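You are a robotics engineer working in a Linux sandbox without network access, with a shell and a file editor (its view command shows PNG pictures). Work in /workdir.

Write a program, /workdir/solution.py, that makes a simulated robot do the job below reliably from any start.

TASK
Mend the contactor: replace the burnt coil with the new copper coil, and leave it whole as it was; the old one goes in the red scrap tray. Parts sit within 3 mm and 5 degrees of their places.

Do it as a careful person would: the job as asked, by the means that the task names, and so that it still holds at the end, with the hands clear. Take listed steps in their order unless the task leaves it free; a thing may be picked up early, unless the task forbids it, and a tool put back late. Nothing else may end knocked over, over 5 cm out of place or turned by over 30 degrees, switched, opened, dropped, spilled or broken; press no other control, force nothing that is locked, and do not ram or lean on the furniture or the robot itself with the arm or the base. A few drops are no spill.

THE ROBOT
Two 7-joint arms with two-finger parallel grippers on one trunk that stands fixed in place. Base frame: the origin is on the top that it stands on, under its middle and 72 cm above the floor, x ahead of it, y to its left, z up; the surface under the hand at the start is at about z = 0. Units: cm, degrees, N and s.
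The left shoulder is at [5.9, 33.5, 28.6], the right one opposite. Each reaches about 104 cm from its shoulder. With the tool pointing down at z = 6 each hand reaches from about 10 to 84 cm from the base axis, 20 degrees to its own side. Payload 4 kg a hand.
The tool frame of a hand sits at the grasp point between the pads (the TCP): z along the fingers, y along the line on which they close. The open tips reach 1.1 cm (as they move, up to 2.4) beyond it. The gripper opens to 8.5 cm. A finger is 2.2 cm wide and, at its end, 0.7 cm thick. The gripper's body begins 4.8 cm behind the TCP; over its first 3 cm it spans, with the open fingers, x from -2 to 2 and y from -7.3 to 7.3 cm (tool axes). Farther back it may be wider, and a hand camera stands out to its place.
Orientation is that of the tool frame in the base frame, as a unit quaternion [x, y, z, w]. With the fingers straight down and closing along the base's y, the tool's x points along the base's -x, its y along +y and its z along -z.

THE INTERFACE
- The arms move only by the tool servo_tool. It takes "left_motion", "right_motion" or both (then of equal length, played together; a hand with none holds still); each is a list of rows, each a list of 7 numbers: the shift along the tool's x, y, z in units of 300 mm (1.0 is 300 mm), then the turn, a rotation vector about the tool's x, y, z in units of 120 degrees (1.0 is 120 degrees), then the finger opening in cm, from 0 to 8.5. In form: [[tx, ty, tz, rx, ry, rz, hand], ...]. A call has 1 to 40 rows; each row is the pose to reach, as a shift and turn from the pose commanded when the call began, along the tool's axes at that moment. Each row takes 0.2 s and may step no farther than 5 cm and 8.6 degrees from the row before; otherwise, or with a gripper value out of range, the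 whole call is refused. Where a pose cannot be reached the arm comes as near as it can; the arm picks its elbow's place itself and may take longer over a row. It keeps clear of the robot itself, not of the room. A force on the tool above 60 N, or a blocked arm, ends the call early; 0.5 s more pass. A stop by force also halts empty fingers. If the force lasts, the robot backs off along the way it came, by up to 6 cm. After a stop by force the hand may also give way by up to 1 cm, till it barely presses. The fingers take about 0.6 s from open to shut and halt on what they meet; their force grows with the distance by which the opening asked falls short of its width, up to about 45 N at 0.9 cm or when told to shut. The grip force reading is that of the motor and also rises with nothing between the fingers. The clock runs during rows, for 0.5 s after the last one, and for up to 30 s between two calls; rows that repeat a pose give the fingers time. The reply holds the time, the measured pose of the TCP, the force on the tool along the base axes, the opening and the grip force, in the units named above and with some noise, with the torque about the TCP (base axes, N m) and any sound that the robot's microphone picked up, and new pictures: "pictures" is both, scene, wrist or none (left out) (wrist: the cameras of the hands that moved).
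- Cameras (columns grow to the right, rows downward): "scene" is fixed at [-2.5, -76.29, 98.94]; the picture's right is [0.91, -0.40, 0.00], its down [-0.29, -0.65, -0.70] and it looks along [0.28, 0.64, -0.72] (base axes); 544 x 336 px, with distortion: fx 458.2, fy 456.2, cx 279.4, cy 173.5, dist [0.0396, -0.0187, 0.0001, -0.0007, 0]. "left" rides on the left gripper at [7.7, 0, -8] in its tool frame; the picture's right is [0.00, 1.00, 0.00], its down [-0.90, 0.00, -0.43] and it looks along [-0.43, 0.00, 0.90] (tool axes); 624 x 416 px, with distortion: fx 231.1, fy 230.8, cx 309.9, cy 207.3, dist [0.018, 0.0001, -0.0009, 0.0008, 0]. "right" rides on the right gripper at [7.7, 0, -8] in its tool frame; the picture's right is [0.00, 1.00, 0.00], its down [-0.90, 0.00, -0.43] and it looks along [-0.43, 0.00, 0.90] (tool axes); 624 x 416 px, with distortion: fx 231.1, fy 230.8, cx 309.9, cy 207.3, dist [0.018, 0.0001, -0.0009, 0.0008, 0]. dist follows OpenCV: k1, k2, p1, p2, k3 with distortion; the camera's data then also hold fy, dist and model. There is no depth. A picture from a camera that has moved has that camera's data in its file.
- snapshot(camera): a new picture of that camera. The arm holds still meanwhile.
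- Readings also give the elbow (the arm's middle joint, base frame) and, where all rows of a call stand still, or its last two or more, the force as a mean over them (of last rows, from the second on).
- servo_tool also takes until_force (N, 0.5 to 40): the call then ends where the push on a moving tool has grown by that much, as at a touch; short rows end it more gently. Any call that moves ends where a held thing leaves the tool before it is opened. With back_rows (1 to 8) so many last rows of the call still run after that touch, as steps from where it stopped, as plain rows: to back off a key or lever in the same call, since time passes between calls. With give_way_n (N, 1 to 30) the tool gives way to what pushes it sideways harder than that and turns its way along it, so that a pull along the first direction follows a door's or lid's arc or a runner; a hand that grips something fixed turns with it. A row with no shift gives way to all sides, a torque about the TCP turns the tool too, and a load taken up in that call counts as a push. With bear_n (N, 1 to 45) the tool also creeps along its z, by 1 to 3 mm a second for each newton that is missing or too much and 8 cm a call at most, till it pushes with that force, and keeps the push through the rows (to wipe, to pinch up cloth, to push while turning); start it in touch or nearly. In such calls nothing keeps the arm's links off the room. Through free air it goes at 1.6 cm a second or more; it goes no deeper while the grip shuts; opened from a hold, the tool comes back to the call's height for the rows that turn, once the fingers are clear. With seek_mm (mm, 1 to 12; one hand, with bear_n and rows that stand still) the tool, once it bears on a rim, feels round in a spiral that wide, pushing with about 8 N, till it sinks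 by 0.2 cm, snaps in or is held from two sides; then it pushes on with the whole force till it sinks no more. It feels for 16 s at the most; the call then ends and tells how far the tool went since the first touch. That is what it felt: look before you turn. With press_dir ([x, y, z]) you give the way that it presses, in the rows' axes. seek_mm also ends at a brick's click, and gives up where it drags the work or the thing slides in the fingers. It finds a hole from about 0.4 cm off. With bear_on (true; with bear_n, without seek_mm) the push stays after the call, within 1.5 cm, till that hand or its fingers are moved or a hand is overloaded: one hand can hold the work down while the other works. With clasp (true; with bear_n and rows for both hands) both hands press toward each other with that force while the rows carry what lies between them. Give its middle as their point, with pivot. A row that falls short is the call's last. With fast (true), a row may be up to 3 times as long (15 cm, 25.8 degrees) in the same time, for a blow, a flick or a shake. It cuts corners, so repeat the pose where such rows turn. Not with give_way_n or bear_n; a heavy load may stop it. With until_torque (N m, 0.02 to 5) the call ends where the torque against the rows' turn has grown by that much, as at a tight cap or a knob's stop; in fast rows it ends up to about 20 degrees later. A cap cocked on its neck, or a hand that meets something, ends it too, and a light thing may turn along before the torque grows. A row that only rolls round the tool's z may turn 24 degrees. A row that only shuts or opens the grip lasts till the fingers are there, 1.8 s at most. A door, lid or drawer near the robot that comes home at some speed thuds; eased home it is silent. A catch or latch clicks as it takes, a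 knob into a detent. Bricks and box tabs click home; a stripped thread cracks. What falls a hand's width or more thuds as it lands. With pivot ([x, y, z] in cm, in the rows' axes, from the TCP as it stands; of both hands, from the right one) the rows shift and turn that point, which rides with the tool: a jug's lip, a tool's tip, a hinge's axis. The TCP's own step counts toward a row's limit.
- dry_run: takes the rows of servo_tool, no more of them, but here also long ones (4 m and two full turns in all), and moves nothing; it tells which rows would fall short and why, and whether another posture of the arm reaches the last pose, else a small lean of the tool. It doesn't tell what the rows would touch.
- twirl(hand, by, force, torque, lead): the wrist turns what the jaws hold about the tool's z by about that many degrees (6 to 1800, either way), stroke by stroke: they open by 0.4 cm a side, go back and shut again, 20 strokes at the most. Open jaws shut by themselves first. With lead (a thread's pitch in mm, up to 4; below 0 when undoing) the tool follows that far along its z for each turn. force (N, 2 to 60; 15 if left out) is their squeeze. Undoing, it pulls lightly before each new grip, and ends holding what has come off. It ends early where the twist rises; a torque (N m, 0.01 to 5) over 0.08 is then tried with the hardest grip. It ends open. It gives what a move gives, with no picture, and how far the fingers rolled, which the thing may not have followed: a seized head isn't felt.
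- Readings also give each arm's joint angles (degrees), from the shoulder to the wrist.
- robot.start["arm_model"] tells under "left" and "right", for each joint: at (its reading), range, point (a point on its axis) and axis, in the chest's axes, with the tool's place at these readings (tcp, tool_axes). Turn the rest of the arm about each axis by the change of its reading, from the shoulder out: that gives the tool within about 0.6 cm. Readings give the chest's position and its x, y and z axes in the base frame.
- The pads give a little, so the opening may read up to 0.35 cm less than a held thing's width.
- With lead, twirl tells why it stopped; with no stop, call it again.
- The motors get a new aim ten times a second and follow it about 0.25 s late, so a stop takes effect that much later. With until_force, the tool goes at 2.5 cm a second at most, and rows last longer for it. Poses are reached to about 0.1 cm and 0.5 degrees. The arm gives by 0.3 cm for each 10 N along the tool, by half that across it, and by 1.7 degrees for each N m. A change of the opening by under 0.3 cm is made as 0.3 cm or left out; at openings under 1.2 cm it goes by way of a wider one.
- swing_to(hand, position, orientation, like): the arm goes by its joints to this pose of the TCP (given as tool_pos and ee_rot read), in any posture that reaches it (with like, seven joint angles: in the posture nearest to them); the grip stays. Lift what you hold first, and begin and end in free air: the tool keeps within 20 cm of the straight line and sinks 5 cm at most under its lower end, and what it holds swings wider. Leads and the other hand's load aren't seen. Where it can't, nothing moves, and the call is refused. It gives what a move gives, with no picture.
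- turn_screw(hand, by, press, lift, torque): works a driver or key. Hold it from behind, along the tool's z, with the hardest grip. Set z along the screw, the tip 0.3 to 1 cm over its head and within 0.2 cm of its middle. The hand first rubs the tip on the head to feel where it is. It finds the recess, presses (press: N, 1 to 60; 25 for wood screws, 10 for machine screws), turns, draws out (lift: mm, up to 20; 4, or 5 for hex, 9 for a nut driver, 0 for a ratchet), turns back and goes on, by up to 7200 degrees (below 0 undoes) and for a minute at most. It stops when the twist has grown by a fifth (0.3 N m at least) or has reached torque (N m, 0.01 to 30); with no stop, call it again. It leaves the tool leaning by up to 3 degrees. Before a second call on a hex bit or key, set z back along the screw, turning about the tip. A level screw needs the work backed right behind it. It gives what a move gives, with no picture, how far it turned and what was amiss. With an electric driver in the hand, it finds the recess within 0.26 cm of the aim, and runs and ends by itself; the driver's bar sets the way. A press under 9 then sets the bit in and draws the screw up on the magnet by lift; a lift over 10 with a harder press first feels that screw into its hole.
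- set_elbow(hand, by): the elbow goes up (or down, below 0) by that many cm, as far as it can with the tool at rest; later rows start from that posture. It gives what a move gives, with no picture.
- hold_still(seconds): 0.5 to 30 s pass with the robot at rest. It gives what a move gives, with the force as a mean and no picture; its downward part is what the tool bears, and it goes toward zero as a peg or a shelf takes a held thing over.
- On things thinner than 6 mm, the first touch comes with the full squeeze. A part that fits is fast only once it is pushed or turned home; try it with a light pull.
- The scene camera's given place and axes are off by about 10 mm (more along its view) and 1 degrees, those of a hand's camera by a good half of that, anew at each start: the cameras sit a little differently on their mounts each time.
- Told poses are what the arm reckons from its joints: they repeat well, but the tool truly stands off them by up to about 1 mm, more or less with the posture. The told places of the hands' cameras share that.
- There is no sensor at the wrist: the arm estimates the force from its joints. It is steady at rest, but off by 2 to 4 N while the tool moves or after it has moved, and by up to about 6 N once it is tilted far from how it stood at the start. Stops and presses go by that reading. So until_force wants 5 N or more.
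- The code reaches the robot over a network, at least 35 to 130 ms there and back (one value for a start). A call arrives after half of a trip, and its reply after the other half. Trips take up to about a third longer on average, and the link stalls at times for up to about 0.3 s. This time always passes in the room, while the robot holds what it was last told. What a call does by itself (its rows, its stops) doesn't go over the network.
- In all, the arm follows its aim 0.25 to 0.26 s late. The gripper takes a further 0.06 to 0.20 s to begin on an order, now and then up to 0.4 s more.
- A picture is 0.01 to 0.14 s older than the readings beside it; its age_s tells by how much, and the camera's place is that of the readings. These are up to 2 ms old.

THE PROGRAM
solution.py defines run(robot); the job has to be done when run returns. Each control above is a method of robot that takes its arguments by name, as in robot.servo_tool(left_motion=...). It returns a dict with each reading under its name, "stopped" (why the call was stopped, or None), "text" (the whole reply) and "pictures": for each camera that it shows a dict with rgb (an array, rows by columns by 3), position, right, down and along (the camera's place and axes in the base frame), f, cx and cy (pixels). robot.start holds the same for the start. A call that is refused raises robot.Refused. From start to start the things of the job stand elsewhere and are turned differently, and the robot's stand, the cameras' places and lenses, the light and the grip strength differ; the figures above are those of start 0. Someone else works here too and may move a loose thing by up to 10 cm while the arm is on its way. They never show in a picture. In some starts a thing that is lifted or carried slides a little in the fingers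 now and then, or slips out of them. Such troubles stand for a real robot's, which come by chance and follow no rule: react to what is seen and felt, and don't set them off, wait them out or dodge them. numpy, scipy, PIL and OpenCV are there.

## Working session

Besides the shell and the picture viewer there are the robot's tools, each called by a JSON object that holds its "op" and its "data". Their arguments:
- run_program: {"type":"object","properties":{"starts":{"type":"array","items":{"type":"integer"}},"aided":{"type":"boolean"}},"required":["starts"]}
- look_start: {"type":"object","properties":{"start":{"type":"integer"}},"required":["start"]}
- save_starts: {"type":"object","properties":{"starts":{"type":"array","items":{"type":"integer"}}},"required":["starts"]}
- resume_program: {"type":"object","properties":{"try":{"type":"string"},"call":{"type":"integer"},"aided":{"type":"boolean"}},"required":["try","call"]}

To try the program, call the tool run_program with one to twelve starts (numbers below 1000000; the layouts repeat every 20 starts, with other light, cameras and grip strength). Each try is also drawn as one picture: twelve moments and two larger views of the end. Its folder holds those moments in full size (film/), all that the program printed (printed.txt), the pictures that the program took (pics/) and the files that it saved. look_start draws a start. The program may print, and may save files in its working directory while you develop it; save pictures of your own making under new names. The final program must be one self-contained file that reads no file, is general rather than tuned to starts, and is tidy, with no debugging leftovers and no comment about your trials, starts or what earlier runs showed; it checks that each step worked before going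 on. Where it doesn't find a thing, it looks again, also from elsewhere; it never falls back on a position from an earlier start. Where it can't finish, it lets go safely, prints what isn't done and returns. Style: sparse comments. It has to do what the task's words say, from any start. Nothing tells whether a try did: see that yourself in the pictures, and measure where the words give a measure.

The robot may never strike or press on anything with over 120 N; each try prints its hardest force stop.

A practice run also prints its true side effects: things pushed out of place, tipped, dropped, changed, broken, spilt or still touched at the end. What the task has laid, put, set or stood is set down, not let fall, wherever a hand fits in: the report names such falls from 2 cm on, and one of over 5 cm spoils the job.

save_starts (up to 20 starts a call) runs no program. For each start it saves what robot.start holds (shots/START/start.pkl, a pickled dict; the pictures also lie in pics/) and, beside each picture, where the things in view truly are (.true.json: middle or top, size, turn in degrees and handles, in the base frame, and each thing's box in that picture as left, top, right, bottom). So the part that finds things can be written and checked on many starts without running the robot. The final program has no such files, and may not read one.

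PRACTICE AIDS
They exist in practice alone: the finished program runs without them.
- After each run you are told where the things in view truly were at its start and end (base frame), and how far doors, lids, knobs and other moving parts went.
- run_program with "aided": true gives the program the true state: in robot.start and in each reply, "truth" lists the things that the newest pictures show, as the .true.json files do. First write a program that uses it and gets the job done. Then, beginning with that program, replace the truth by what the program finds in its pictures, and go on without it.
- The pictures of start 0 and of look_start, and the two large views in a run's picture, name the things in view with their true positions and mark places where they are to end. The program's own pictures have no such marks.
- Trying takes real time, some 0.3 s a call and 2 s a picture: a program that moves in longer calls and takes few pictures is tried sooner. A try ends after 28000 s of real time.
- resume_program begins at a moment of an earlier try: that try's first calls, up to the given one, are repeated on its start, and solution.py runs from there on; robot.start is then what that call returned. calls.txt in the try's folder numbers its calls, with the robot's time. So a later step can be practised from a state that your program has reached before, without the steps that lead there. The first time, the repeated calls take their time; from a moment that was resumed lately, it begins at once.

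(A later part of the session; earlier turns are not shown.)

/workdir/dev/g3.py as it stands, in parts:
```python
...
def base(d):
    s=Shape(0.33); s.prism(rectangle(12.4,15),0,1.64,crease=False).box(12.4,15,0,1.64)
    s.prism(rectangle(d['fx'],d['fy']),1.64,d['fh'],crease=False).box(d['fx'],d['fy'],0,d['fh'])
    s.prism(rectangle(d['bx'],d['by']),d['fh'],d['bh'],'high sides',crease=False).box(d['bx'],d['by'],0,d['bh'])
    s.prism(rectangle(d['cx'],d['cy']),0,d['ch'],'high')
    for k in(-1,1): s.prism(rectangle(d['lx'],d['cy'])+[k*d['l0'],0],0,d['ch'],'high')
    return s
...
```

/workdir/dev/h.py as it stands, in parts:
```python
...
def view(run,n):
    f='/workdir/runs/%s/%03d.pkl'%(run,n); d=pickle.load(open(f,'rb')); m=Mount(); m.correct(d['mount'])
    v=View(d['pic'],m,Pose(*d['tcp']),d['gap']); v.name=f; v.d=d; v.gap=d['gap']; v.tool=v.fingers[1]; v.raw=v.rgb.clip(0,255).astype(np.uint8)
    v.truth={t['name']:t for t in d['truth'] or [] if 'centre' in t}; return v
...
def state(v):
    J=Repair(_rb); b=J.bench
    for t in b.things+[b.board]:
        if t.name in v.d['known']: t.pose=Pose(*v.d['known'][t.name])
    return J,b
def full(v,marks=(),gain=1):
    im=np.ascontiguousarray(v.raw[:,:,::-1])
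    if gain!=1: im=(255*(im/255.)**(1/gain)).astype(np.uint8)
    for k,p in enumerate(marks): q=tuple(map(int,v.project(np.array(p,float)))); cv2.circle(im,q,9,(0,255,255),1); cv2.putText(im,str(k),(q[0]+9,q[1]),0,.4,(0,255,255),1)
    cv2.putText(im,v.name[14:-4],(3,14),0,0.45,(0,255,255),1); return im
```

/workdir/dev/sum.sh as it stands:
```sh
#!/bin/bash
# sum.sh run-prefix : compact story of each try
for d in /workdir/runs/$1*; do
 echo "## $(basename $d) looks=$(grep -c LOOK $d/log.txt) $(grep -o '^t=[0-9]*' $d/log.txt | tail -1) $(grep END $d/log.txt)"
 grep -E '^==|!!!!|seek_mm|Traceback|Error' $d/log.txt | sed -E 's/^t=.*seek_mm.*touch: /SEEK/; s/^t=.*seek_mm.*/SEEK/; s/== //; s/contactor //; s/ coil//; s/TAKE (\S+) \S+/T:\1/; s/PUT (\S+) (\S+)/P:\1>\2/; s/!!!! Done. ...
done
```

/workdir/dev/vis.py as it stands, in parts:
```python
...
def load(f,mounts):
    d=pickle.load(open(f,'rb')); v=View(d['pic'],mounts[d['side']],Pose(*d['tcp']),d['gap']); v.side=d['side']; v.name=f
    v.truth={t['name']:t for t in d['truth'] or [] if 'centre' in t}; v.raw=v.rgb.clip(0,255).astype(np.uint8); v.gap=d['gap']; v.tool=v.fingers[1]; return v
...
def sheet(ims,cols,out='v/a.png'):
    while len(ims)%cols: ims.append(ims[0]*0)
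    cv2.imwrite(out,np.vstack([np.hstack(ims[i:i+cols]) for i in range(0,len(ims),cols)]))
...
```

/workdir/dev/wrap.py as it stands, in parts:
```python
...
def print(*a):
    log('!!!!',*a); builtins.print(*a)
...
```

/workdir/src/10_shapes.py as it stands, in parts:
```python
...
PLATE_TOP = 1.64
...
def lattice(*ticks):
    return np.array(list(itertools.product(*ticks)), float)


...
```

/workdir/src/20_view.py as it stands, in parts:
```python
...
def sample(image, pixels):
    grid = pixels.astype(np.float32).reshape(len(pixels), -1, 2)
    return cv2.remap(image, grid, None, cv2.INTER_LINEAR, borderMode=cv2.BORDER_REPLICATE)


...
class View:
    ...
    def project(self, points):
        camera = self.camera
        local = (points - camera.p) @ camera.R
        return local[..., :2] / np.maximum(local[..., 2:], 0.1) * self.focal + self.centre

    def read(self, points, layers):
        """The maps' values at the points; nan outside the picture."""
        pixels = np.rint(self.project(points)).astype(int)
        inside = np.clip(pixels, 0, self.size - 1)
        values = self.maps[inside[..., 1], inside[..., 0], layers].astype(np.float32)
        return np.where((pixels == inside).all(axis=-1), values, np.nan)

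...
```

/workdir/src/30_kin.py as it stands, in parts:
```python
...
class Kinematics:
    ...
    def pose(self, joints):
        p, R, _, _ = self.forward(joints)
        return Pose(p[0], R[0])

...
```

```bash
cd /workdir; cp -r src src_bak3; dev/sum.sh 018; sed -n 1,40p dev/vis.py; cat runs/018_start113/log.txt | grep -E 'identify|found|FIND|TRUTH|hold' | cut -c1-170 | sed -n 1,90p
```

```text
## 018_start100 looks=71 t=528 END cpu 62
FIND scrap tray FIND new T:head PULL head P:head>aside T:spring P:spring>aside T:burnt P:burnt>scrap T:new P:new>seat !!!! Setback: the new slipped out of the fingers. REVIEW FIND new T:new P:new>seat T:spring P:spring>seat !!!! Setback: the spring slipped out of the fingers. REVIEW FIND spring T:spring P:spring>seat T:head P:head>seat REVIEW DONE 

## 018_start102 looks=46 t=370 END cpu 46
!!!! Setback: the left arm was stopped on its way. FIND scrap tray FIND new T:head PULL head P:head>aside T:spring P:spring>aside T:burnt P:burnt>scrap T:new P:new>seat T:spring P:spring>seat T:head P:head>seat REVIEW DONE 

## 018_start103 looks=65 t=424 END cpu 62
FIND scrap tray FIND new T:head PULL head P:head>aside T:spring P:spring>aside T:burnt P:burnt>scrap T:new P:new>seat T:spring P:spring>seat P:spring>aside P:spring>aside T:spring P:spring>seat T:head !!!! Setback: the head is not where it was. REVIEW FIND head T:head P:head>seat REVIEW DONE 

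## 018_start104 looks=111 t=679 
FIND scrap tray FIND new T:head PULL head P:head>aside T:spring P:spring>aside T:burnt P:burnt>scrap T:new P:new>seat T:spring P:spring>seat P:spring>aside !!!! Setback: the spring did not stay as it was put. REVIEW FIND spring T:spring !!!! Setback: the spring is not where it was. REVIEW FIND spring T:spring !!!! Setback: the spring is not where it was. REVIEW FIND spring T:spring P:spring>seat P:spring>aside !!!! Setback: the spring did not stay as it was put. REVIEW FIND spring T:spring !!!! Setback: the spring is not where it was. REVIEW FIND spring T:spring P:spring>seat T:head P:head>seat REVIEW 

## 018_start105 looks=70 t=522 END cpu 63
FIND scrap tray FIND new T:head PULL head P:head>aside T:spring P:spring>aside T:burnt P:burnt>scrap T:new !!!! Setback: the new slipped out of the fingers. REVIEW FIND new T:new !!!! Setback: the new slipped out of the fingers. REVIEW FIND new T:new P:new>seat T:spring P:spring>seat T:head P:head>seat REVIEW DONE 

## 018_start106 looks=105 t=1045 END cpu 416
FIND scrap tray FIND new T:head PULL head P:head>aside T:spring P:spring>aside !!!! Setback: the spring slipped out of the fingers. REVIEW FIND spring T:burnt !!!! Setback: the burnt slipped out of the fingers. REVIEW FIND burnt !!!! Setback: the left hand did not get to where it was sent. REVIEW FIND burnt !!!! Setback: the left hand did not get to where it was sent. REVIEW FIND burnt !!!! Setback: the left hand did not get to where it was sent. REVIEW FIND burnt !!!! Setback: the left hand did not get to where it was sent. REVIEW FIND burnt !!!! Setback: the left hand did not get to where it was sent. !!!! Stopped: trying again did not help. !!!! Not done: the burnt is not in the scrap tra

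## 018_start108 looks=57 t=439 END cpu 57
FIND scrap tray FIND new T:head PULL head P:head>aside T:spring P:spring>aside T:burnt P:burnt>scrap T:new P:new>seat T:spring P:spring>seat T:head !!!! Setback: the head is not where it was. REVIEW FIND head T:head P:head>seat REVIEW DONE 

## 018_start109 looks=46 t=339 END cpu 45
FIND scrap tray FIND new T:head PULL head P:head>aside T:spring P:spring>aside T:burnt P:burnt>scrap T:new P:new>seat T:spring P:spring>seat T:head P:head>seat REVIEW DONE 

## 018_start110 looks=63 t=444 END cpu 58
FIND scrap tray FIND new T:head PULL head P:head>aside T:spring P:spring>aside T:burnt P:burnt>scrap T:new !!!! Setback: the new is not where it was. REVIEW FIND new T:new P:new>seat T:spring P:spring>seat T:head P:head>seat P:head>aside T:head P:head>seat REVIEW DONE 

## 018_start111 looks=52 t=518 END cpu 164
FIND scrap tray FIND new T:head PULL head P:head>aside T:spring P:spring>aside T:burnt !!!! Setback: the burnt slipped out of the fingers. REVIEW FIND burnt !!!! Stopped: the burnt is not to be found. !!!! Not done: the burnt is not in the scrap tray. !!!! Not done: the new is not fitted in the mended contactor. !!!! Not done: the spring is not fitted in the mended contactor. !!!! Not done: the head is not fitted in the mended contactor. 

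## 018_start112 looks=79 t=632 END cpu 70
FIND scrap tray FIND new T:head PULL head P:head>aside T:spring P:spring>aside !!!! Setback: the spring slipped out of the fingers. REVIEW FIND spring T:burnt P:burnt>scrap T:new P:new>seat T:spring !!!! Setback: the spring is not where it was. REVIEW FIND spring T:spring P:spring>seat T:head P:head>seat REVIEW DONE 

## 018_start113 looks=111 t=792 
FIND scrap tray FIND new T:head PULL head P:head>aside T:spring P:spring>aside T:burnt P:burnt>scrap T:new P:new>seat !!!! Setback: the new slipped out of the fingers. REVIEW FIND new T:new P:new>seat !!!! Setback: the new slipped out of the fingers. REVIEW FIND new T:new P:new>seat T:new P:new>seat T:new P:new>seat T:new P:new>seat T:new P:new>seat T:new P:new>seat P:new>aside T:new P:new>seat T:new P:new>seat T:new P:new>seat T:new P:new>seat T:new P:new>seat T:new P:new>seat T:new 

import sys,pickle,glob,os,time
exec(''.join(open('/workdir/src/'+f).read() for f in sorted(os.listdir('/workdir/src')) if f<'65'))
np.set_printoptions(suppress=True,precision=3,linewidth=200)
def load(f,mounts):
    d=pickle.load(open(f,'rb')); v=View(d['pic'],mounts[d['side']],Pose(*d['tcp']),d['gap']); v.side=d['side']; v.name=f
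    v.truth={t['name']:t for t in d['truth'] or [] if 'centre' in t}; v.raw=v.rgb.clip(0,255).astype(np.uint8); v.gap=d['gap']; v.tool=v.fingers[1]; return v
def draw(v,items,scale=4,size=110,others=(),gain=1,grip=False,at=None):
    c=v.project(items[0][1].p if at is None else at).round().astype(int); x0,y0=c-size//2
    M=np.array([[scale,0,-x0*scale],[0,scale,-y0*scale]],float)
    im=cv2.warpAffine(np.ascontiguousarray(v.raw[:,:,::-1]),M,(size*scale,size*scale),flags=cv2.INTER_CUBIC)
    if gain!=1: im=(255*(im/255.)**(1/gain)).astype(np.uint8)
    for sh,P in items:
        idx,n,t,w,_=v.match(sh,P,[*others,*[i for i in items if i[0] is not sh]],3)
        px=v.project(P(sh.edges[idx,0]))
        for p,q,ww in zip(px,t,w):
            a=((p-[x0,y0])*scale).round().astype(int); ok=np.linalg.norm(p-q)<0.8 and ww>0.3
            cv2.circle(im,tuple(map(int,a)),1,(0,255,0) if ok else (0,0,255),-1)
    if grip:
        for lo,hi in gripper(v.gap).boxes:
            cs=np.array(list(itertools.product(*zip(lo,hi)))); px=(v.project(v.tool(cs))-[x0,y0])*scale
            for i,j in itertools.combinations(range(8),2):
                if bin(i^j).count('1')==1: cv2.line(im,tuple(map(int,px[i])),tuple(map(int,px[j])),(255,255,0),1)
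    cv2.putText(im,v.name[-28:-4],(3,14),0,0.45,(0,255,255),1)
    return im
def sheet(ims,cols,out='v/a.png'):
    while len(ims)%cols: ims.append(ims[0]*0)
    cv2.imwrite(out,np.vstack([np.hstack(ims[i:i+cols]) for i in range(0,len(ims),cols)]))
def adjust(build,d,free,groups,reaches,mounts_free=True):
    """groups: dicts with pose, views, spread, others"""
    for reach in reaches:
        S=build(d); D=[(build({**d,k:d[k]+1e-5}).edges[:,0]-S.edges[:,0])/1e-5 for k in free]
        ms=[]
        for g in groups:
            for v in g['views']:
                if not any(v.mount is m for m in ms): ms.append(v.mount)
        n=len(free)+6*len(groups)+6*len(ms); H=np.zeros((n,n)); b=np.zeros(n); tot=[]
        for gi,g in enumerate(groups):
            P=g['pose']; a=len(free)+6*gi; A=g.get('axes',np.eye(3))
            for v in g['views']:
                idx,nr,t,w,_=v.match(S,P,g.get('others',()),reach)
      TRUTH new copper coil [34.4, 24.9, 2.5] 136.0 0
      TRUTH contactor head [25.3, 0.0, 8.0] -90.0 0
      TRUTH red scrap tray [27.8, -25.0, 2.0] -90.0 0
      TRUTH contactor base [25.3, 0.0, 3.3] -90.0 0
== FIND scrap tray
   identify scrap tray [ 29.46 -24.05   1.9 ] e0.79 c0.93 L1140 [ 27.87 -25.13   0.9 ] [ 0.4 -0.   0. ]
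   identify scrap tray [ 26.28 -28.87   1.9 ] e0.61 c0.97 L1120 [ 27.87 -25.48   0.9 ] [ 0.3  0.  -0. ]
   identify scrap tray [ 32.68 -28.84   1.9 ] e0.42 c0.93 L1137 [ 28.29 -25.11   0.9 ] [-0.1 -0.   0. ]
   identify scrap tray [ 35.86 -24.03   1.9 ] e0.36 c0.46 L1109 [ 32.21 -25.07   0.9 ] [ 1.  0. -0.]
   identify scrap tray [ 23.86 -23.27   1.9 ] e0.79 c0.93 L1142 [ 27.87 -25.12   0.9 ] [0.4 0.  0. ]
   identify scrap tray [ 32.64 -19.24   1.9 ] e0.20 c0.78 L1215 [ 28.51 -23.27   0.9 ] [171.1   0.   -0. ]
   found scrap tray [ 27.87 -25.13   0.9 ] ypr [ 0.4 -0.   0. ] d [ 0.07 -0.13 -1.1 ]
== FIND new coil
   identify new coil [34.09 24.76  2.5 ] e0.63 c0.93 L1538 [34.32 24.98  2.5 ] [46.7  0.   0. ]
   identify new coil [10.98 -2.52  1.6 ] e0.20 c0.75 L2181 [11.9  -1.06  1.6 ] [91.3  0.   0. ]
   identify new coil [ 8.46 32.67  1.6 ] e0.22 c0.78 L476 [ 8.16 34.94  2.2 ] [13.3 -0.  90. ]
   identify new coil [  9.49 -32.13   1.6 ] e0.18 c0.88 L389 [  8.7  -32.46   2.2 ] [143.6  -0.   90. ]
   identify new coil [10.97  2.28  1.6 ] e0.42 c0.28 L1830 [12.47  1.38  1.9 ] [ 48.6 -90.  144.2]
   identify new coil [ 11.06 -22.52   1.6 ] e0.11 c0.69 L770 [ 10.62 -21.08   2.2 ] [158.5  -0.   90. ]
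   found new coil [34.32 24.98  2.5 ] ypr [46.7  0.   0. ] d [-0.08  0.08  0.  ]
   hold left 5.6 True 7.3999999999999995 [0.2 0.3 0.2]
      TRUTH contactor head [25.3, -0.1, 11.3] -90.0 0
      TRUTH contactor head [25.3, -0.1, 14.9] -90.0 0
      TRUTH burnt coil [25.3, -0.1, 5.0] -90.0 0
      TRUTH contactor head [24.7, 13.5, 14.9] -90.0 0
      TRUTH return spring [25.3, 0.0, 7.2] -90.0 0
      TRUTH contactor head [24.7, 13.6, 5.1] -90.0 0
      TRUTH contactor head [24.6, 13.6, 4.3] -90.0 0
      TRUTH contactor head [24.7, 13.6, 4.3] -90.0 0
   hold left 2.72 True 4.5200000000000005 [0.2 0.3 0.2]
      TRUTH return spring [25.3, -0.2, 7.2] -90.0 0
      TRUTH return spring [25.3, -0.2, 7.9] -90.0 0
      TRUTH return spring [25.3, -0.2, 10.9] -90.0 0
      TRUTH return spring [24.7, -12.1, 10.9] -90.0 0
      TRUTH return spring [24.7, -12.0, 10.9] -90.0 0
      TRUTH return spring [24.7, -12.0, 2.9] -90.0 0
      TRUTH return spring [24.7, -12.0, 1.9] -90.0 0
   hold left 4.4 True 6.2 [0.2 0.3 0.2]
      TRUTH burnt coil [25.2, -0.2, 7.5] -90.0 0
      TRUTH burnt coil [25.3, -0.2, 10.0] -89.0 2
      TRUTH burnt coil [27.1, -18.3, 10.0] -90.0 2
      TRUTH burnt coil [27.8, -25.1, 10.0] -90.0 2
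      TRUTH burnt coil [27.8, -25.1, 3.7] -90.0 0
      TRUTH burnt coil [27.8, -25.0, 2.9] -90.0 0
   hold left 4.4 True 6.2 [46.7  0.   0. ]
      TRUTH new copper coil [34.5, 24.7, 2.5] 136.0 0
      TRUTH new copper coil [34.5, 24.7, 5.0] 136.0 0
      TRUTH new copper coil [34.5, 24.8, 2.5] 135.0 0
t=256 cpu=31 l hold_  p [34.42 24.68 15.37] ypr [46.2 -0.2  0.1] err  F [1.1, -0.4, 0.6] gap 0.0 elb 53.21 
== FIND new coil
   identify new coil [34.89 24.76  2.5 ] e0.82 c0.86 L1109 [34.47 24.58  2.5 ] [44.8  0.   0. ]
   identify new coil [ 8.46 31.07  1.6 ] e0.15 c0.90 L484 [ 7.08 29.54  2.2 ] [70. -0. 90.]
   identify new coil [27.64 38.34  1.6 ] e0.20 c0.45 L554 [28.61 38.88  1.6 ] [  90.6    0.  -180. ]
   identify new coil [31.64 38.35  1.6 ] e0.20 c0.42 L557 [29.6  38.89  1.6 ] [  90.2    0.  -180. ]
   identify new coil [ 6.86 33.46  1.6 ] e0.13 c0.69 L594 [ 8.91 31.47  2.2 ] [55.3  0.  90. ]
   identify new coil [26.03 40.73  1.6 ] e0.20 c0.45 L596 [28.04 38.87  1.6 ] [  90.6    0.  -180. ]
   identify new coil [34.09 24.76  2.5 ] e0.83 c0.86 L2052 [34.46 24.56  2.5 ] [44.8  0.   0. ]
   found new coil [34.46 24.56  2.5 ] ypr [44.8  0.   0. ] d [-0.04 -0.24  0.  ]
   hold left 4.4 True 6.2 [44.8  0.   0. ]
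      TRUTH new copper coil [34.5, 24.6, 2.5] 135.0 0
      TRUTH new copper coil [34.5, 24.6, 5.1] 135.0 0
      TRUTH new copper coil [34.5, 24.7, 13.0] 135.0 0
      TRUTH new copper coil [31.6, 15.4, 2.8] 104.0 90
      TRUTH contactor head [24.6, 13.6, 4.3] -90.0 0
t=348 cpu=43 l hold_  p [30.08 12.12 15.33] ypr [22.5 -0.1  0.1] err  F [0.0, 0.0, 0.9] gap 0.0 elb 49.21 
== FIND new coil
   identify new coil [31.72 15.95  2.5 ] e0.58 c0.86 L763 [31.16 15.12  2.8 ] [-48.4 -90.   61.9]
   identify new coil [ 3.65 34.25  1.6 ] e0.09 c0.94 L320 [ 2.18 33.24  2.2 ] [36.9 -0.  90. ]
   identify new coil [ 5.26 31.86  1.6 ] e0.08 c0.84 L449 [ 3.92 30.81  2.2 ] [40.5 -0.  90. ]
   identify new coil [ 3.64 37.45  1.6 ] e0.09 c0.92 L313 [ 2.16 36.64  2.2 ] [56.2  0.  90. ]
   identify new coil [ 7.67 30.27  1.6 ] e0.20 c0.58 L544 [ 9.25 32.19  2.2 ] [30.1  0.  90. ]
   identify new coil [ 3.63 40.65  1.6 ] e0.24 c0.77 L435 [ 3.89 41.4   2.2 ] [30.2  0.  90. ]
   identify new coil [31.72 15.95  2.5 ] e0.58 c0.92 L1570 [31.18 15.1   2.8 ] [ -2.2 -90.   16.1]
   found new coil [31.18 15.1   2.8 ] ypr [ 13.9 -90.    0. ] d [-0.42 -0.3   0.  ]
   hold left 4.4 False 6.2 [13.9  0.   0. ]
      TRUTH new copper coil [31.6, 15.3, 2.8] 105.0 90
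      TRUTH new copper coil [31.7, 15.3, 5.3] 105.0 90
      TRUTH new copper coil [31.7, 15.3, 13.3] 105.0 90
      TRUTH new copper coil [32.6, -1.2, 13.1] 96.0 93
      TRUTH new copper coil [33.2, -13.0, 13.2] 91.0 93
      TRUTH new copper coil [33.2, -12.9, 3.5] 91.0 93
      TRUTH new copper coil [33.2, -12.9, 2.9] 91.0 93
      TRUTH new copper coil [33.1, -12.9, 2.8] 90.0 90
   hold left 4.4 False 6.2 [0.6 0.  0. ]
      TRUTH new copper coil [33.1, -13.0, 2.8] 92.0 90
      TRUTH new copper coil [33.2, -13.0, 5.4] 92.0 90
      TRUTH new copper coil [33.1, -12.9, 6.2] 92.0 90
      TRUTH new copper coil [33.3, -13.0, 6.3] 92.0 90
      TRUTH new copper coil [33.3, -12.8, 3.5] 91.0 90
      TRUTH new copper coil [33.3, -12.9, 2.8] 91.0 90
```

```bash
cd /workdir; n=$(grep -n 'did not stay' runs/018_start104/log.txt | head -1 | cut -d: -f1); sed -n "$((n-22)),$((n+75))p" runs/018_start104/log.txt | grep -vE '^t=.*(swing|servo)  ' | sed 's/  */ /g' | cut -c1-170
```

```text
== PUT spring seat
 TRUTH return spring [37.8, 17.1, 11.2] -90.0 0
 LOOK 33 left
 load spring e0.55 c0.39 L297 slid e0.69 c0.53 L271 ok False askew True in hand [-1.06 0.01 3.21] [ -0. -14.55 -0. ] [38.85 17.15 10.12] ypr [ 0. -14.5 -0. ] d [ 1.05 0.0
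== PUT spring aside
 LOOK 34 left
 load spring e0.67 c0.53 L272 slid e0.69 c0.56 L248 ok True askew True in hand [-1.04 0.01 3.22] [ -0. -14.55 -0. ] [38.83 17.15 10.11] ypr [ 0. -14.5 -0. ] d [ 1.03 0.05
 TRUTH return spring [29.0, 17.1, 6.7] -90.0 14
 TRUTH return spring [29.1, 17.1, 6.7] -90.0 14
 LOOK 35 left
 load spring e0.70 c0.63 L271 slid e0.65 c0.71 L247 ok True askew True in hand [-1.03 0.02 3.23] [ -0. -14.55 -0. ] [29.72 17.08 5.37] ypr [ 0.1 -0.1 0.1] d [ 0.62 -0.02 
t=280 cpu=39 l servo {'until_force': 8} p [29.6 17.07 6.04] ypr [ 0. 14.5 0. ] err [-0.04 0.01 -0.07] F [-0.5, 0.8, 0.8] gap 2.77 elb 48.1 
 TRUTH return spring [29.1, 17.1, 4.0] -90.0 14
t=282 cpu=39 l servo {'until_force': 6} p [29.67 17.04 4.27] ypr [ 0. 14.5 0. ] err [ 0.03 -0.02 0.46] F [2.5, -0.1, 2.3] gap 2.77 elb 47.1 ["stopped in row 10 (left hand
 TRUTH return spring [29.2, 17.0, 2.2] -90.0 11
 TRUTH return spring [29.0, 17.0, 1.9] -90.0 0
t=287 cpu=39 l servo {'until_force': 15} p [31.23 17.05 10.59] ypr [ 0. 14.4 0. ] err [-0.06 0.01 0.03] F [2.4, 0.6, 0.3] gap 4.59 elb 50.6 
 LOOK 36 left
 inspect spring e0.40 c0.31 L201 [29.37 17.09 2.07] [ 0.3 0.7 -0.8]
!!!! Setback: the spring did not stay as it was put.
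t=289 cpu=39 l hold_ p [31.21 17.05 10.58] ypr [ 0. 14.5 0. ] err F [2.3, 0.7, 0.3] gap 4.59 elb 50.6 
t=290 cpu=39 l servo {'until_force': 15} p [31.18 17.05 12.61] ypr [ 0. 14.4 0. ] err [-0.03 0. 0.03] F [2.3, 2.1, -1.0] gap 4.59 elb 51.69 
== REVIEW
 LOOK 37 left
 confirm contactor base True e0.94 c0.76 L978 [30.29 5.2 0.9 ] ypr [-0.4 -0.1 0.1] d [-0.01 0.1 -2.4 ]
== FIND spring
 LOOK 38 left
 LOOK 39 left
 identify spring [24.77 5.9 3.54] e0.56 c0.61 L327 [24.78 4.93 3.9 ] [-126.8 -90. 125.8]
 identify spring [25.58 7.5 5.54] e0.37 c0.64 L308 [24.89 6.5 3.9 ] [ 76.8 -90. 96.4]
 identify spring [25.58 7.5 10.54] e0.37 c0.64 L308 [24.89 6.5 3.9 ] [ 76.8 -90. 96.4]
 identify spring [25.57 5.9 7.54] e0.43 c0.62 L280 [25.11 4.85 3.9 ] [ 76.3 -90. 88.9]
 identify spring [28.76 4.28 4.54] e0.00 c0.00 L0 [30.26 4.28 3.9 ] [-45. -90. 90.]
 identify spring [23.96 4.3 1.9 ] e0.43 c0.66 L127 [24.99 4.51 2.26] [-97.4 -90. 86.6]
 LOOK 40 left
 LOOK 41 left
 LOOK 42 left
 identify spring [24.77 5.1 3.54] e0.65 c0.44 L342 [24.76 4.64 2.63] [13.3 80.4 13.6]
 found spring [24.76 4.64 2.63] ypr [-0.5 80.7 0. ] d [ -4.24 -12.36 0.73]
 LOOK 43 left
 confirm scrap tray True e0.86 c0.97 L474 [ 32.81 -19.84 0.9 ] ypr [-0.3 -0. 0. ] d [ 0.01 0.16 -1.1 ]
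 LOOK 44 left
 letters 0.97 flipped 0.58
 confirm head True e0.83 c0.95 L662 [29.67 -7.89 4.3 ] ypr [ 0.3 -0. 0. ] d [-0.13 0.11 -0. ]
 LOOK 45 left
 confirm burnt coil True e0.78 c0.76 L592 [ 32.86 -19.84 2.9 ] ypr [-0.4 0. 0. ] d [-0.04 0.16 -0. ]
 LOOK 46 left
 confirm new coil True e0.88 c0.83 L478 [30.3 5.22 4.99] ypr [-0.6 -0.1 0.1] d [ 0. 0.12 -0.01]
== TAKE spring seat
 hold left 2.72 False 4.5200000000000005 [-0.5 5.7 -0. ]
 LOOK 47 left
 confirm spring True e0.57 c0.29 L138 [24.79 4.66 2.63] ypr [-0.5 81.2 0. ] d [ -4.21 -12.34 0.73]
t=350 cpu=47 l servo {'until_force': 10} p [24.61 4.7 5.59] ypr [-0.4 6.2 0.2] err [ 0. 0.04 -0.02] F [0.5, 0.8, 0.9] gap 4.59 elb 47.6 
 LOOK 48 left
 confirm spring False e0.35 c0.22 L202 [24.79 4.66 2.63] ypr [-0.5 81.2 0. ] d [ -4.21 -12.34 0.73]
!!!! Setback: the spring is not where it was.
t=352 cpu=48 l hold_ p [24.62 4.7 5.61] ypr [-0.4 6.2 0.2] err F [0.3, 0.6, 0.8] gap 4.59 elb 47.6 
t=356 cpu=48 l servo {'until_force': 15} p [25.3 4.63 12.06] ypr [-0.4 6.2 0.2] err [-0.01 -0.02 -0.02] F [1.4, -0.3, -0.2] gap 4.59 elb 51.01 
== REVIEW
 LOOK 49 left
 confirm contactor base True e0.93 c0.74 L976 [30.29 5.19 0.9 ] ypr [-0.4 -0.1 0.1] d [-0.01 0.09 -2.4 ]
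== FIND spring
 LOOK 50 left
 LOOK 51 left
```

```bash
cd /workdir; cat > /tmp/a.py <<'E'
exec(open('dev/h.py').read())
vs=[view('018_start104',n) for n in (38,39)]
sheet([full(v) for v in vs],2)
J,b=state(vs[0])
v=view('018_start104',37)
# rectify plate
g=lattice(np.arange(-7,7,0.04),np.arange(-8.5,8.5,0.04),[PLATE_TOP])
im=sample(v.rgb,v.project(b.base.pose(g))).reshape(350,425,3)
a=cv2.imread('v/a.png'); im=cv2.resize(im[...,::-1].clip(0,255).astype(np.uint8),None,fx=1,fy=1)
pad=np.zeros((350,a.shape[1],3),np.uint8); pad[:,:425]=im
cv2.imwrite('v/a.png',np.vstack([a,pad]))
E
python /tmp/a.py
```

```text
Traceback (most recent call last):
  File "/tmp/a.py", line 8, in <module>
    im=sample(v.rgb,v.project(b.base.pose(g))).reshape(350,425,3)
       ~~~~~~^^^^^^^^^^^^^^^^^^^^^^^^^^^^^^^^^
  File "<string>", line 278, in sample
cv2.error: OpenCV(4.12.0) /io/opencv/modules/imgproc/src/imgwarp.cpp:1713: error: (-215:Assertion failed) dst.cols < SHRT_MAX && dst.rows < SHRT_MAX && src.cols < SHRT_MAX && src.rows < SHRT_MAX in function 'remap'
```

View /workdir/v/a.png

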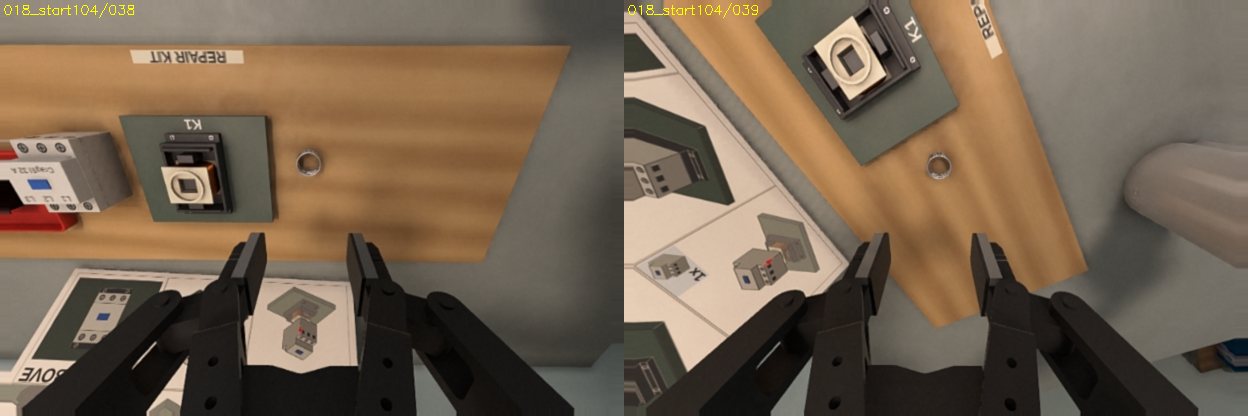

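```bash
cd /workdir; grep -B3 'ok False' runs/01[678]*/log.txt | grep -E 'load|TRUTH' | sed 's/  */ /g; s/runs.//; s/.log.txt//' | cut -c1-215 | head -40; grep -h '  load spring' runs/01[78]*/log.txt | awk '{print $3,$4,$7,$8}' | tr '\n' ';' | cut -c1-1800
```

```text
018_start103- TRUTH return spring [37.6, 17.2, 11.2] -90.0 0
018_start103: load spring e0.53 c0.56 L346 slid e0.64 c0.64 L326 ok False askew True in hand [-0.74 0.04 3.12] [ 0.03 -6.9 -0. ] [38.41 17.25 10.21] ypr [ 0. -7. -0.1] d [ 0.81 0.05 -0.99]
018_start103- TRUTH return spring [30.0, 17.1, 6.3] -90.0 7
018_start103- TRUTH return spring [30.0, 17.1, 6.2] -90.0 7
018_start103: load spring e0.52 c0.60 L328 slid e0.77 c0.55 L322 ok False askew True in hand [-0.13 0.12 2.3 ] [-0.07 0.49 0. ] [30.24 17.24 6.13] ypr [0.1 7.3 0.2] d [ 0.24 0.14 -0.07]
018_start104- TRUTH return spring [37.8, 17.1, 11.2] -90.0 0
018_start104: load spring e0.55 c0.39 L297 slid e0.69 c0.53 L271 ok False askew True in hand [-1.06 0.01 3.21] [ -0. -14.55 -0. ] [38.85 17.15 10.12] ypr [ 0. -14.5 -0. ] d [ 1.05 0.05 -1.08]
018_start104- TRUTH return spring [34.2, 16.2, 11.2] -91.0 0
018_start104: load spring e0.57 c0.34 L294 slid e0.68 c0.46 L273 ok False askew True in hand [-0.9 0.01 3.15] [ 0.08 -15.52 0. ] [35.06 16.19 10.17] ypr [ -0. -15.4 0. ] d [ 0.86 -0.01 -1.03]
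018_start110- TRUTH contactor head [32.7, 28.5, 13.5] -90.0 0
018_start110: load head e0.21 c0.65 L1228 slid e0.74 c0.74 L1070 ok False askew True in hand [0.01 0.02 2.7 ] [ 0.15 0.11 -0.5 ] [32.76 28.52 13.53] ypr [ 0.2 -0.1 -0. ] d [0.06 0.02 0.03]
018_start113- TRUTH new copper coil [32.7, -13.0, 4.7] 91.0 90
018_start113: load new coil e0.35 c0.18 L1087 slid e0.59 c0.75 L929 ok False askew True in hand [ 0.67 -0.14 3.07] [-0.05 0.59 -0.2 ] [ 32.21 -13.19 4.73] ypr [-24.4 -89.6 25.1] d [-0.49 -0.19 0.03]
e0.63 c0.29 e0.64 c0.32;e0.70 c0.37 e0.76 c0.37;e0.73 c0.34 e0.77 c0.35;e0.65 c0.30 e0.50 c0.64;e0.62 c0.25 e0.55 c0.59;e0.68 c0.29 e0.65 c0.32;e0.77 c0.48 e0.68 c0.51;e0.68 c0.42 e0.68 c0.51;e0.69 c0.27 e0.50 c0.72;e0.66 c0.28 e0.51 c0.62;e0.74 c0.45 e0.76 c0.45;e0.71 c0.43 e0.78 c0.44;e0.68 c0.43 e0.73 c0.48;e0.61 c0.44 e0.55 c0.69;e0.69 c0.48 e0.63 c0.57;e0.69 c0.30 e0.76 c0.32;e0.63 c0.38 e0.74 c0.37;e0.67 c0.37 e0.70 c0.38;e0.62 c0.32 e0.45 c0.82;e0.66 c0.28 e0.62 c0.57;e0.36 c0.35 e0.67 c0.35;e0.75 c0.40 e0.77 c0.43;e0.61 c0.36 e0.70 c0.44;e0.61 c0.36 e0.52 c0.82;e0.54 c0.33 e0.52 c0.68;e0.67 c0.25 e0.56 c0.53;e0.68 c0.27 e0.74 c0.27;e0.75 c0.29 e0.77 c0.29;e0.73 c0.34 e0.35 c0.82;e0.69 c0.29 e0.49 c0.64;e0.58 c0.46 e0.68 c0.47;e0.57 c0.60 e0.64 c0.68;e0.53 c0.56 e0.64 c0.64;e0.64 c0.65 e0.63 c0.65;e0.52 c0.60 e0.77 c0.55;e0.81 c0.54 e0.81 c0.54;e0.78 c0.39 e0.79 c0.40;e0.60 c0.44 e0.64 c0.43;e0.60 c0.42 e0.68 c0.49;e0.64 c0.40 e0.67 c0.52;e0.62 c0.36 e0.69 c0.37;e0.67 c0.38 e0.73 c0.48;e0.55 c0.39 e0.69 c0.53;e0.67 c0.53 e0.69 c0.56;e0.70 c0.63 e0.65 c0.71;e0.57 c0.34 e0.68 c0.46;e0.68 c0.47 e0.68 c0.48;e0.72 c0.62 e0.68 c0.63;e0.59 c0.36 e0.68 c0.48;e0.66 c0.42 e0.58 c0.88;e0.63 c0.35 e0.57 c0.66;e0.64 c0.32 e0.67 c0.32;e0.67 c0.49 e0.72 c0.65;e0.68 c0.48 e0.69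 c0.58;e0.69 c0.34 e0.48 c0.85;e0.64 c0.34 e0.56 c0.67;e0.63 c0.28 e0.66 c0.33;e0.61 c0.29 e0.65 c0.37;e0.62 c0.28 e0.67 c0.34;e0.58 c0.27 e0.64 c0.33;e0.60 c0.29 e0.48 c0.73;e0.62 c0.31 e0.59 c0.61;e0.71 c0.25 e0.72 c0.26;e0.78 c0.33 e0.75 c0.34;e0.74 c0.32 e0.76 c0.36;e0.72 c0.27 e0.50 c0.76;e0.70 c0.28 e0.60 c0.56;e0.68 c0.24 e0.72 c0.24;e0.67 c0.30 e0.77 c0.30;e0.69 c0.30 e0.70 c0.40;e0.65 c0.27 e0.48 c0.79;e0.66 c0.24 e0.57 c0.60;e0.71 c0.34 e0.74 c0.35;e0.76 c0.46 e0.81 c0.46;e0.74 c0.37 e0.75 c0.38;
```

```bash
cd /workdir; cat > /tmp/scan.py <<'E'
import pickle,glob,collections
out=collections.defaultdict(list)
for f in sorted(glob.glob('runs/*/[0-9]*.pkl')):
    try: d=pickle.load(open(f,'rb'))
    except Exception: continue
    if not isinstance(d,dict) or 'mount' not in d: continue
    for t in d.get('truth') or []:
        if 'centre' in t and t.get('tilt',0)>20 and not d.get('load') and any(k in t['name'] for k in('coil','spring','head')):
            out[f.split('/')[1],t['name'],tuple(round(x) for x in t['centre']),round(t['tilt'],-1)].append(int(f[-7:-4]))
for k,v in out.items(): print(k,v)
E
python /tmp/scan.py; ls dev; du -sh runs; df -h /workdir | tail -1
```

```text
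('018_start106', 'return spring', (25, -16, 2), 180) [18, 19, 20, 21, 22, 23, 24, 25, 26, 28, 29, 30, 31, 32, 33, 34, 35, 36, 37, 38, 39, 40, 41, 42, 43, 44, 45, 46, 47, 48, 49, 50, 51, 52, 53, 54, 55, 56, 57, 58, 59, 60, 61, 62, 63, 64, 65, 66, 67, 68, 69, 70, 71, 72, 73, 74, 75, 76, 77, 78, 79, 80, 81, 82, 83, 84, 85, 86, 87, 88, 89, 91, 92, 93, 94, 95, 96, 97, 98, 99, 100, 101, 102, 103, 104, 105]
('018_start113', 'new copper coil', (32, 15, 3), 90) [40, 41, 42, 43, 44, 45, 46, 47, 48, 49, 50, 51]
('018_start113', 'new copper coil', (33, -13, 3), 90) [54, 55, 56, 59, 60, 61, 64, 65, 66, 69, 70, 71, 74, 75, 76, 80, 81, 82, 85, 86, 87, 90, 91, 92, 95, 96, 97, 100, 101, 102, 105, 106, 107, 110]
a1.py
a2.py
build.sh
c1.py
c2.py
e1.py
e2.py
e3.py
e4.py
e5.py
g1.py
g2.py
g3.py
g4.py
h.py
keep012
kin.py
lg.py
lg.sh
lib0.py
lib2.py
mont.py
mounts.pkl
o1.py
p1.py
p2.py
p3.py
p4.py
p5.py
s1.py
s2.py
sum.sh
t1.py
t_kin.py
u1.py
u2.py
u3.py
vis.py
wrap.py
x1.py
x2.py
2.6G	runs
/dev/vda        252G  4.3G   77G   6% /
```

```bash
cd /workdir; head -c 600 dev/x1.py; echo; ls dev/keep012 | head -5; ls dev/keep012 | wc -l; ls runs/01[1-5]*/ | head -30 | tr '\n' ' '; sed -n 1,30p dev/s2.py | cut -c1-220
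```

```text
def _run(robot):
    J=Repair(robot); b=J.bench; R,L=b.arms
    for a in b.arms: a.unfold()
    L.travel(pointing_down([36,16,15]))
    R.travel(pointing_down([36,-12,25],-90,65))
    for yaw,gap in ((0,5.6),(0,0),(90,0),(180,0)):
        L.travel(pointing_down([36,16,15],yaw)); L.move(opening=gap,hold=3)
        R.look(); pickle.dump((L.pose.p,L.pose.R,L.gap),open('L%d.pk'%N[0],'wb'))

001.pkl
002.pkl
003.pkl
004.pkl
005.pkl
27
runs/011_start60/: calls.txt film film.png log.txt pics printed.txt solution.py  runs/012_start60/: calls.txt film film.png log.txt printed.txt solution.py  runs/013_start60/: 001.pkl 002.pkl 003.pkl 004.pkl L1.pk L2.pk L3.pk L4.pk calls.txt film film.png log.txt import sys; sys.path.insert(0,'dev')
from s1 import *
def test(b,t,views,tag):
    if not any(v.shows(t.pose.p[None],b.screens(t))[0] for v in views): return
    P=t.pose; t.pose=None; t0=time.time()
    S=b.suspects(t,b.places(t),views,6); t.pose=P
    d=[np.linalg.norm((p-P.p)[:2]) for p,s in S]; k=[i for i,x in enumerate(d) if x<(4.5 if t in(b.tray,b.head) else 2.5)]
    wrong=[s for i,(p,s) in enumerate(S) if np.linalg.norm((s.pose.p-P.p)[:2])>3]
    w=max(wrong,key=lambda s:s.edges) if wrong else None
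    print(tag[5:-4],t.name,'rank',k[0] if k else 'MISS','of',len(S),*(['d%.1f e%.2f c%.2f err %.2f'%(d[k[0]],S[k[0]][1].edges,S[k[0]][1].colour,np.linalg.norm((S[k[0]][1].pose.p-P.p)[:2]))] if k else []),'| wrong','e%.2f
for run in RUNS[int(sys.argv[1])::2]:
    cal=[]
    for b,v in states(run):
        if 'cal' in v.name:
            cal.append(v)
            if len(cal)==8: test(b,b.new,cal[::2],v.name); test(b,b.tray,cal[::2],v.name)
        if 'burnt_over' in v.name: test(b,b.spring,[v],v.name); test(b,b.head,[v],v.name)
        if 'spring2_over' in v.name: test(b,b.spring,[v],v.name)
        if 'burnt_left' in v.name: test(b,b.old,[v],v.name)
```

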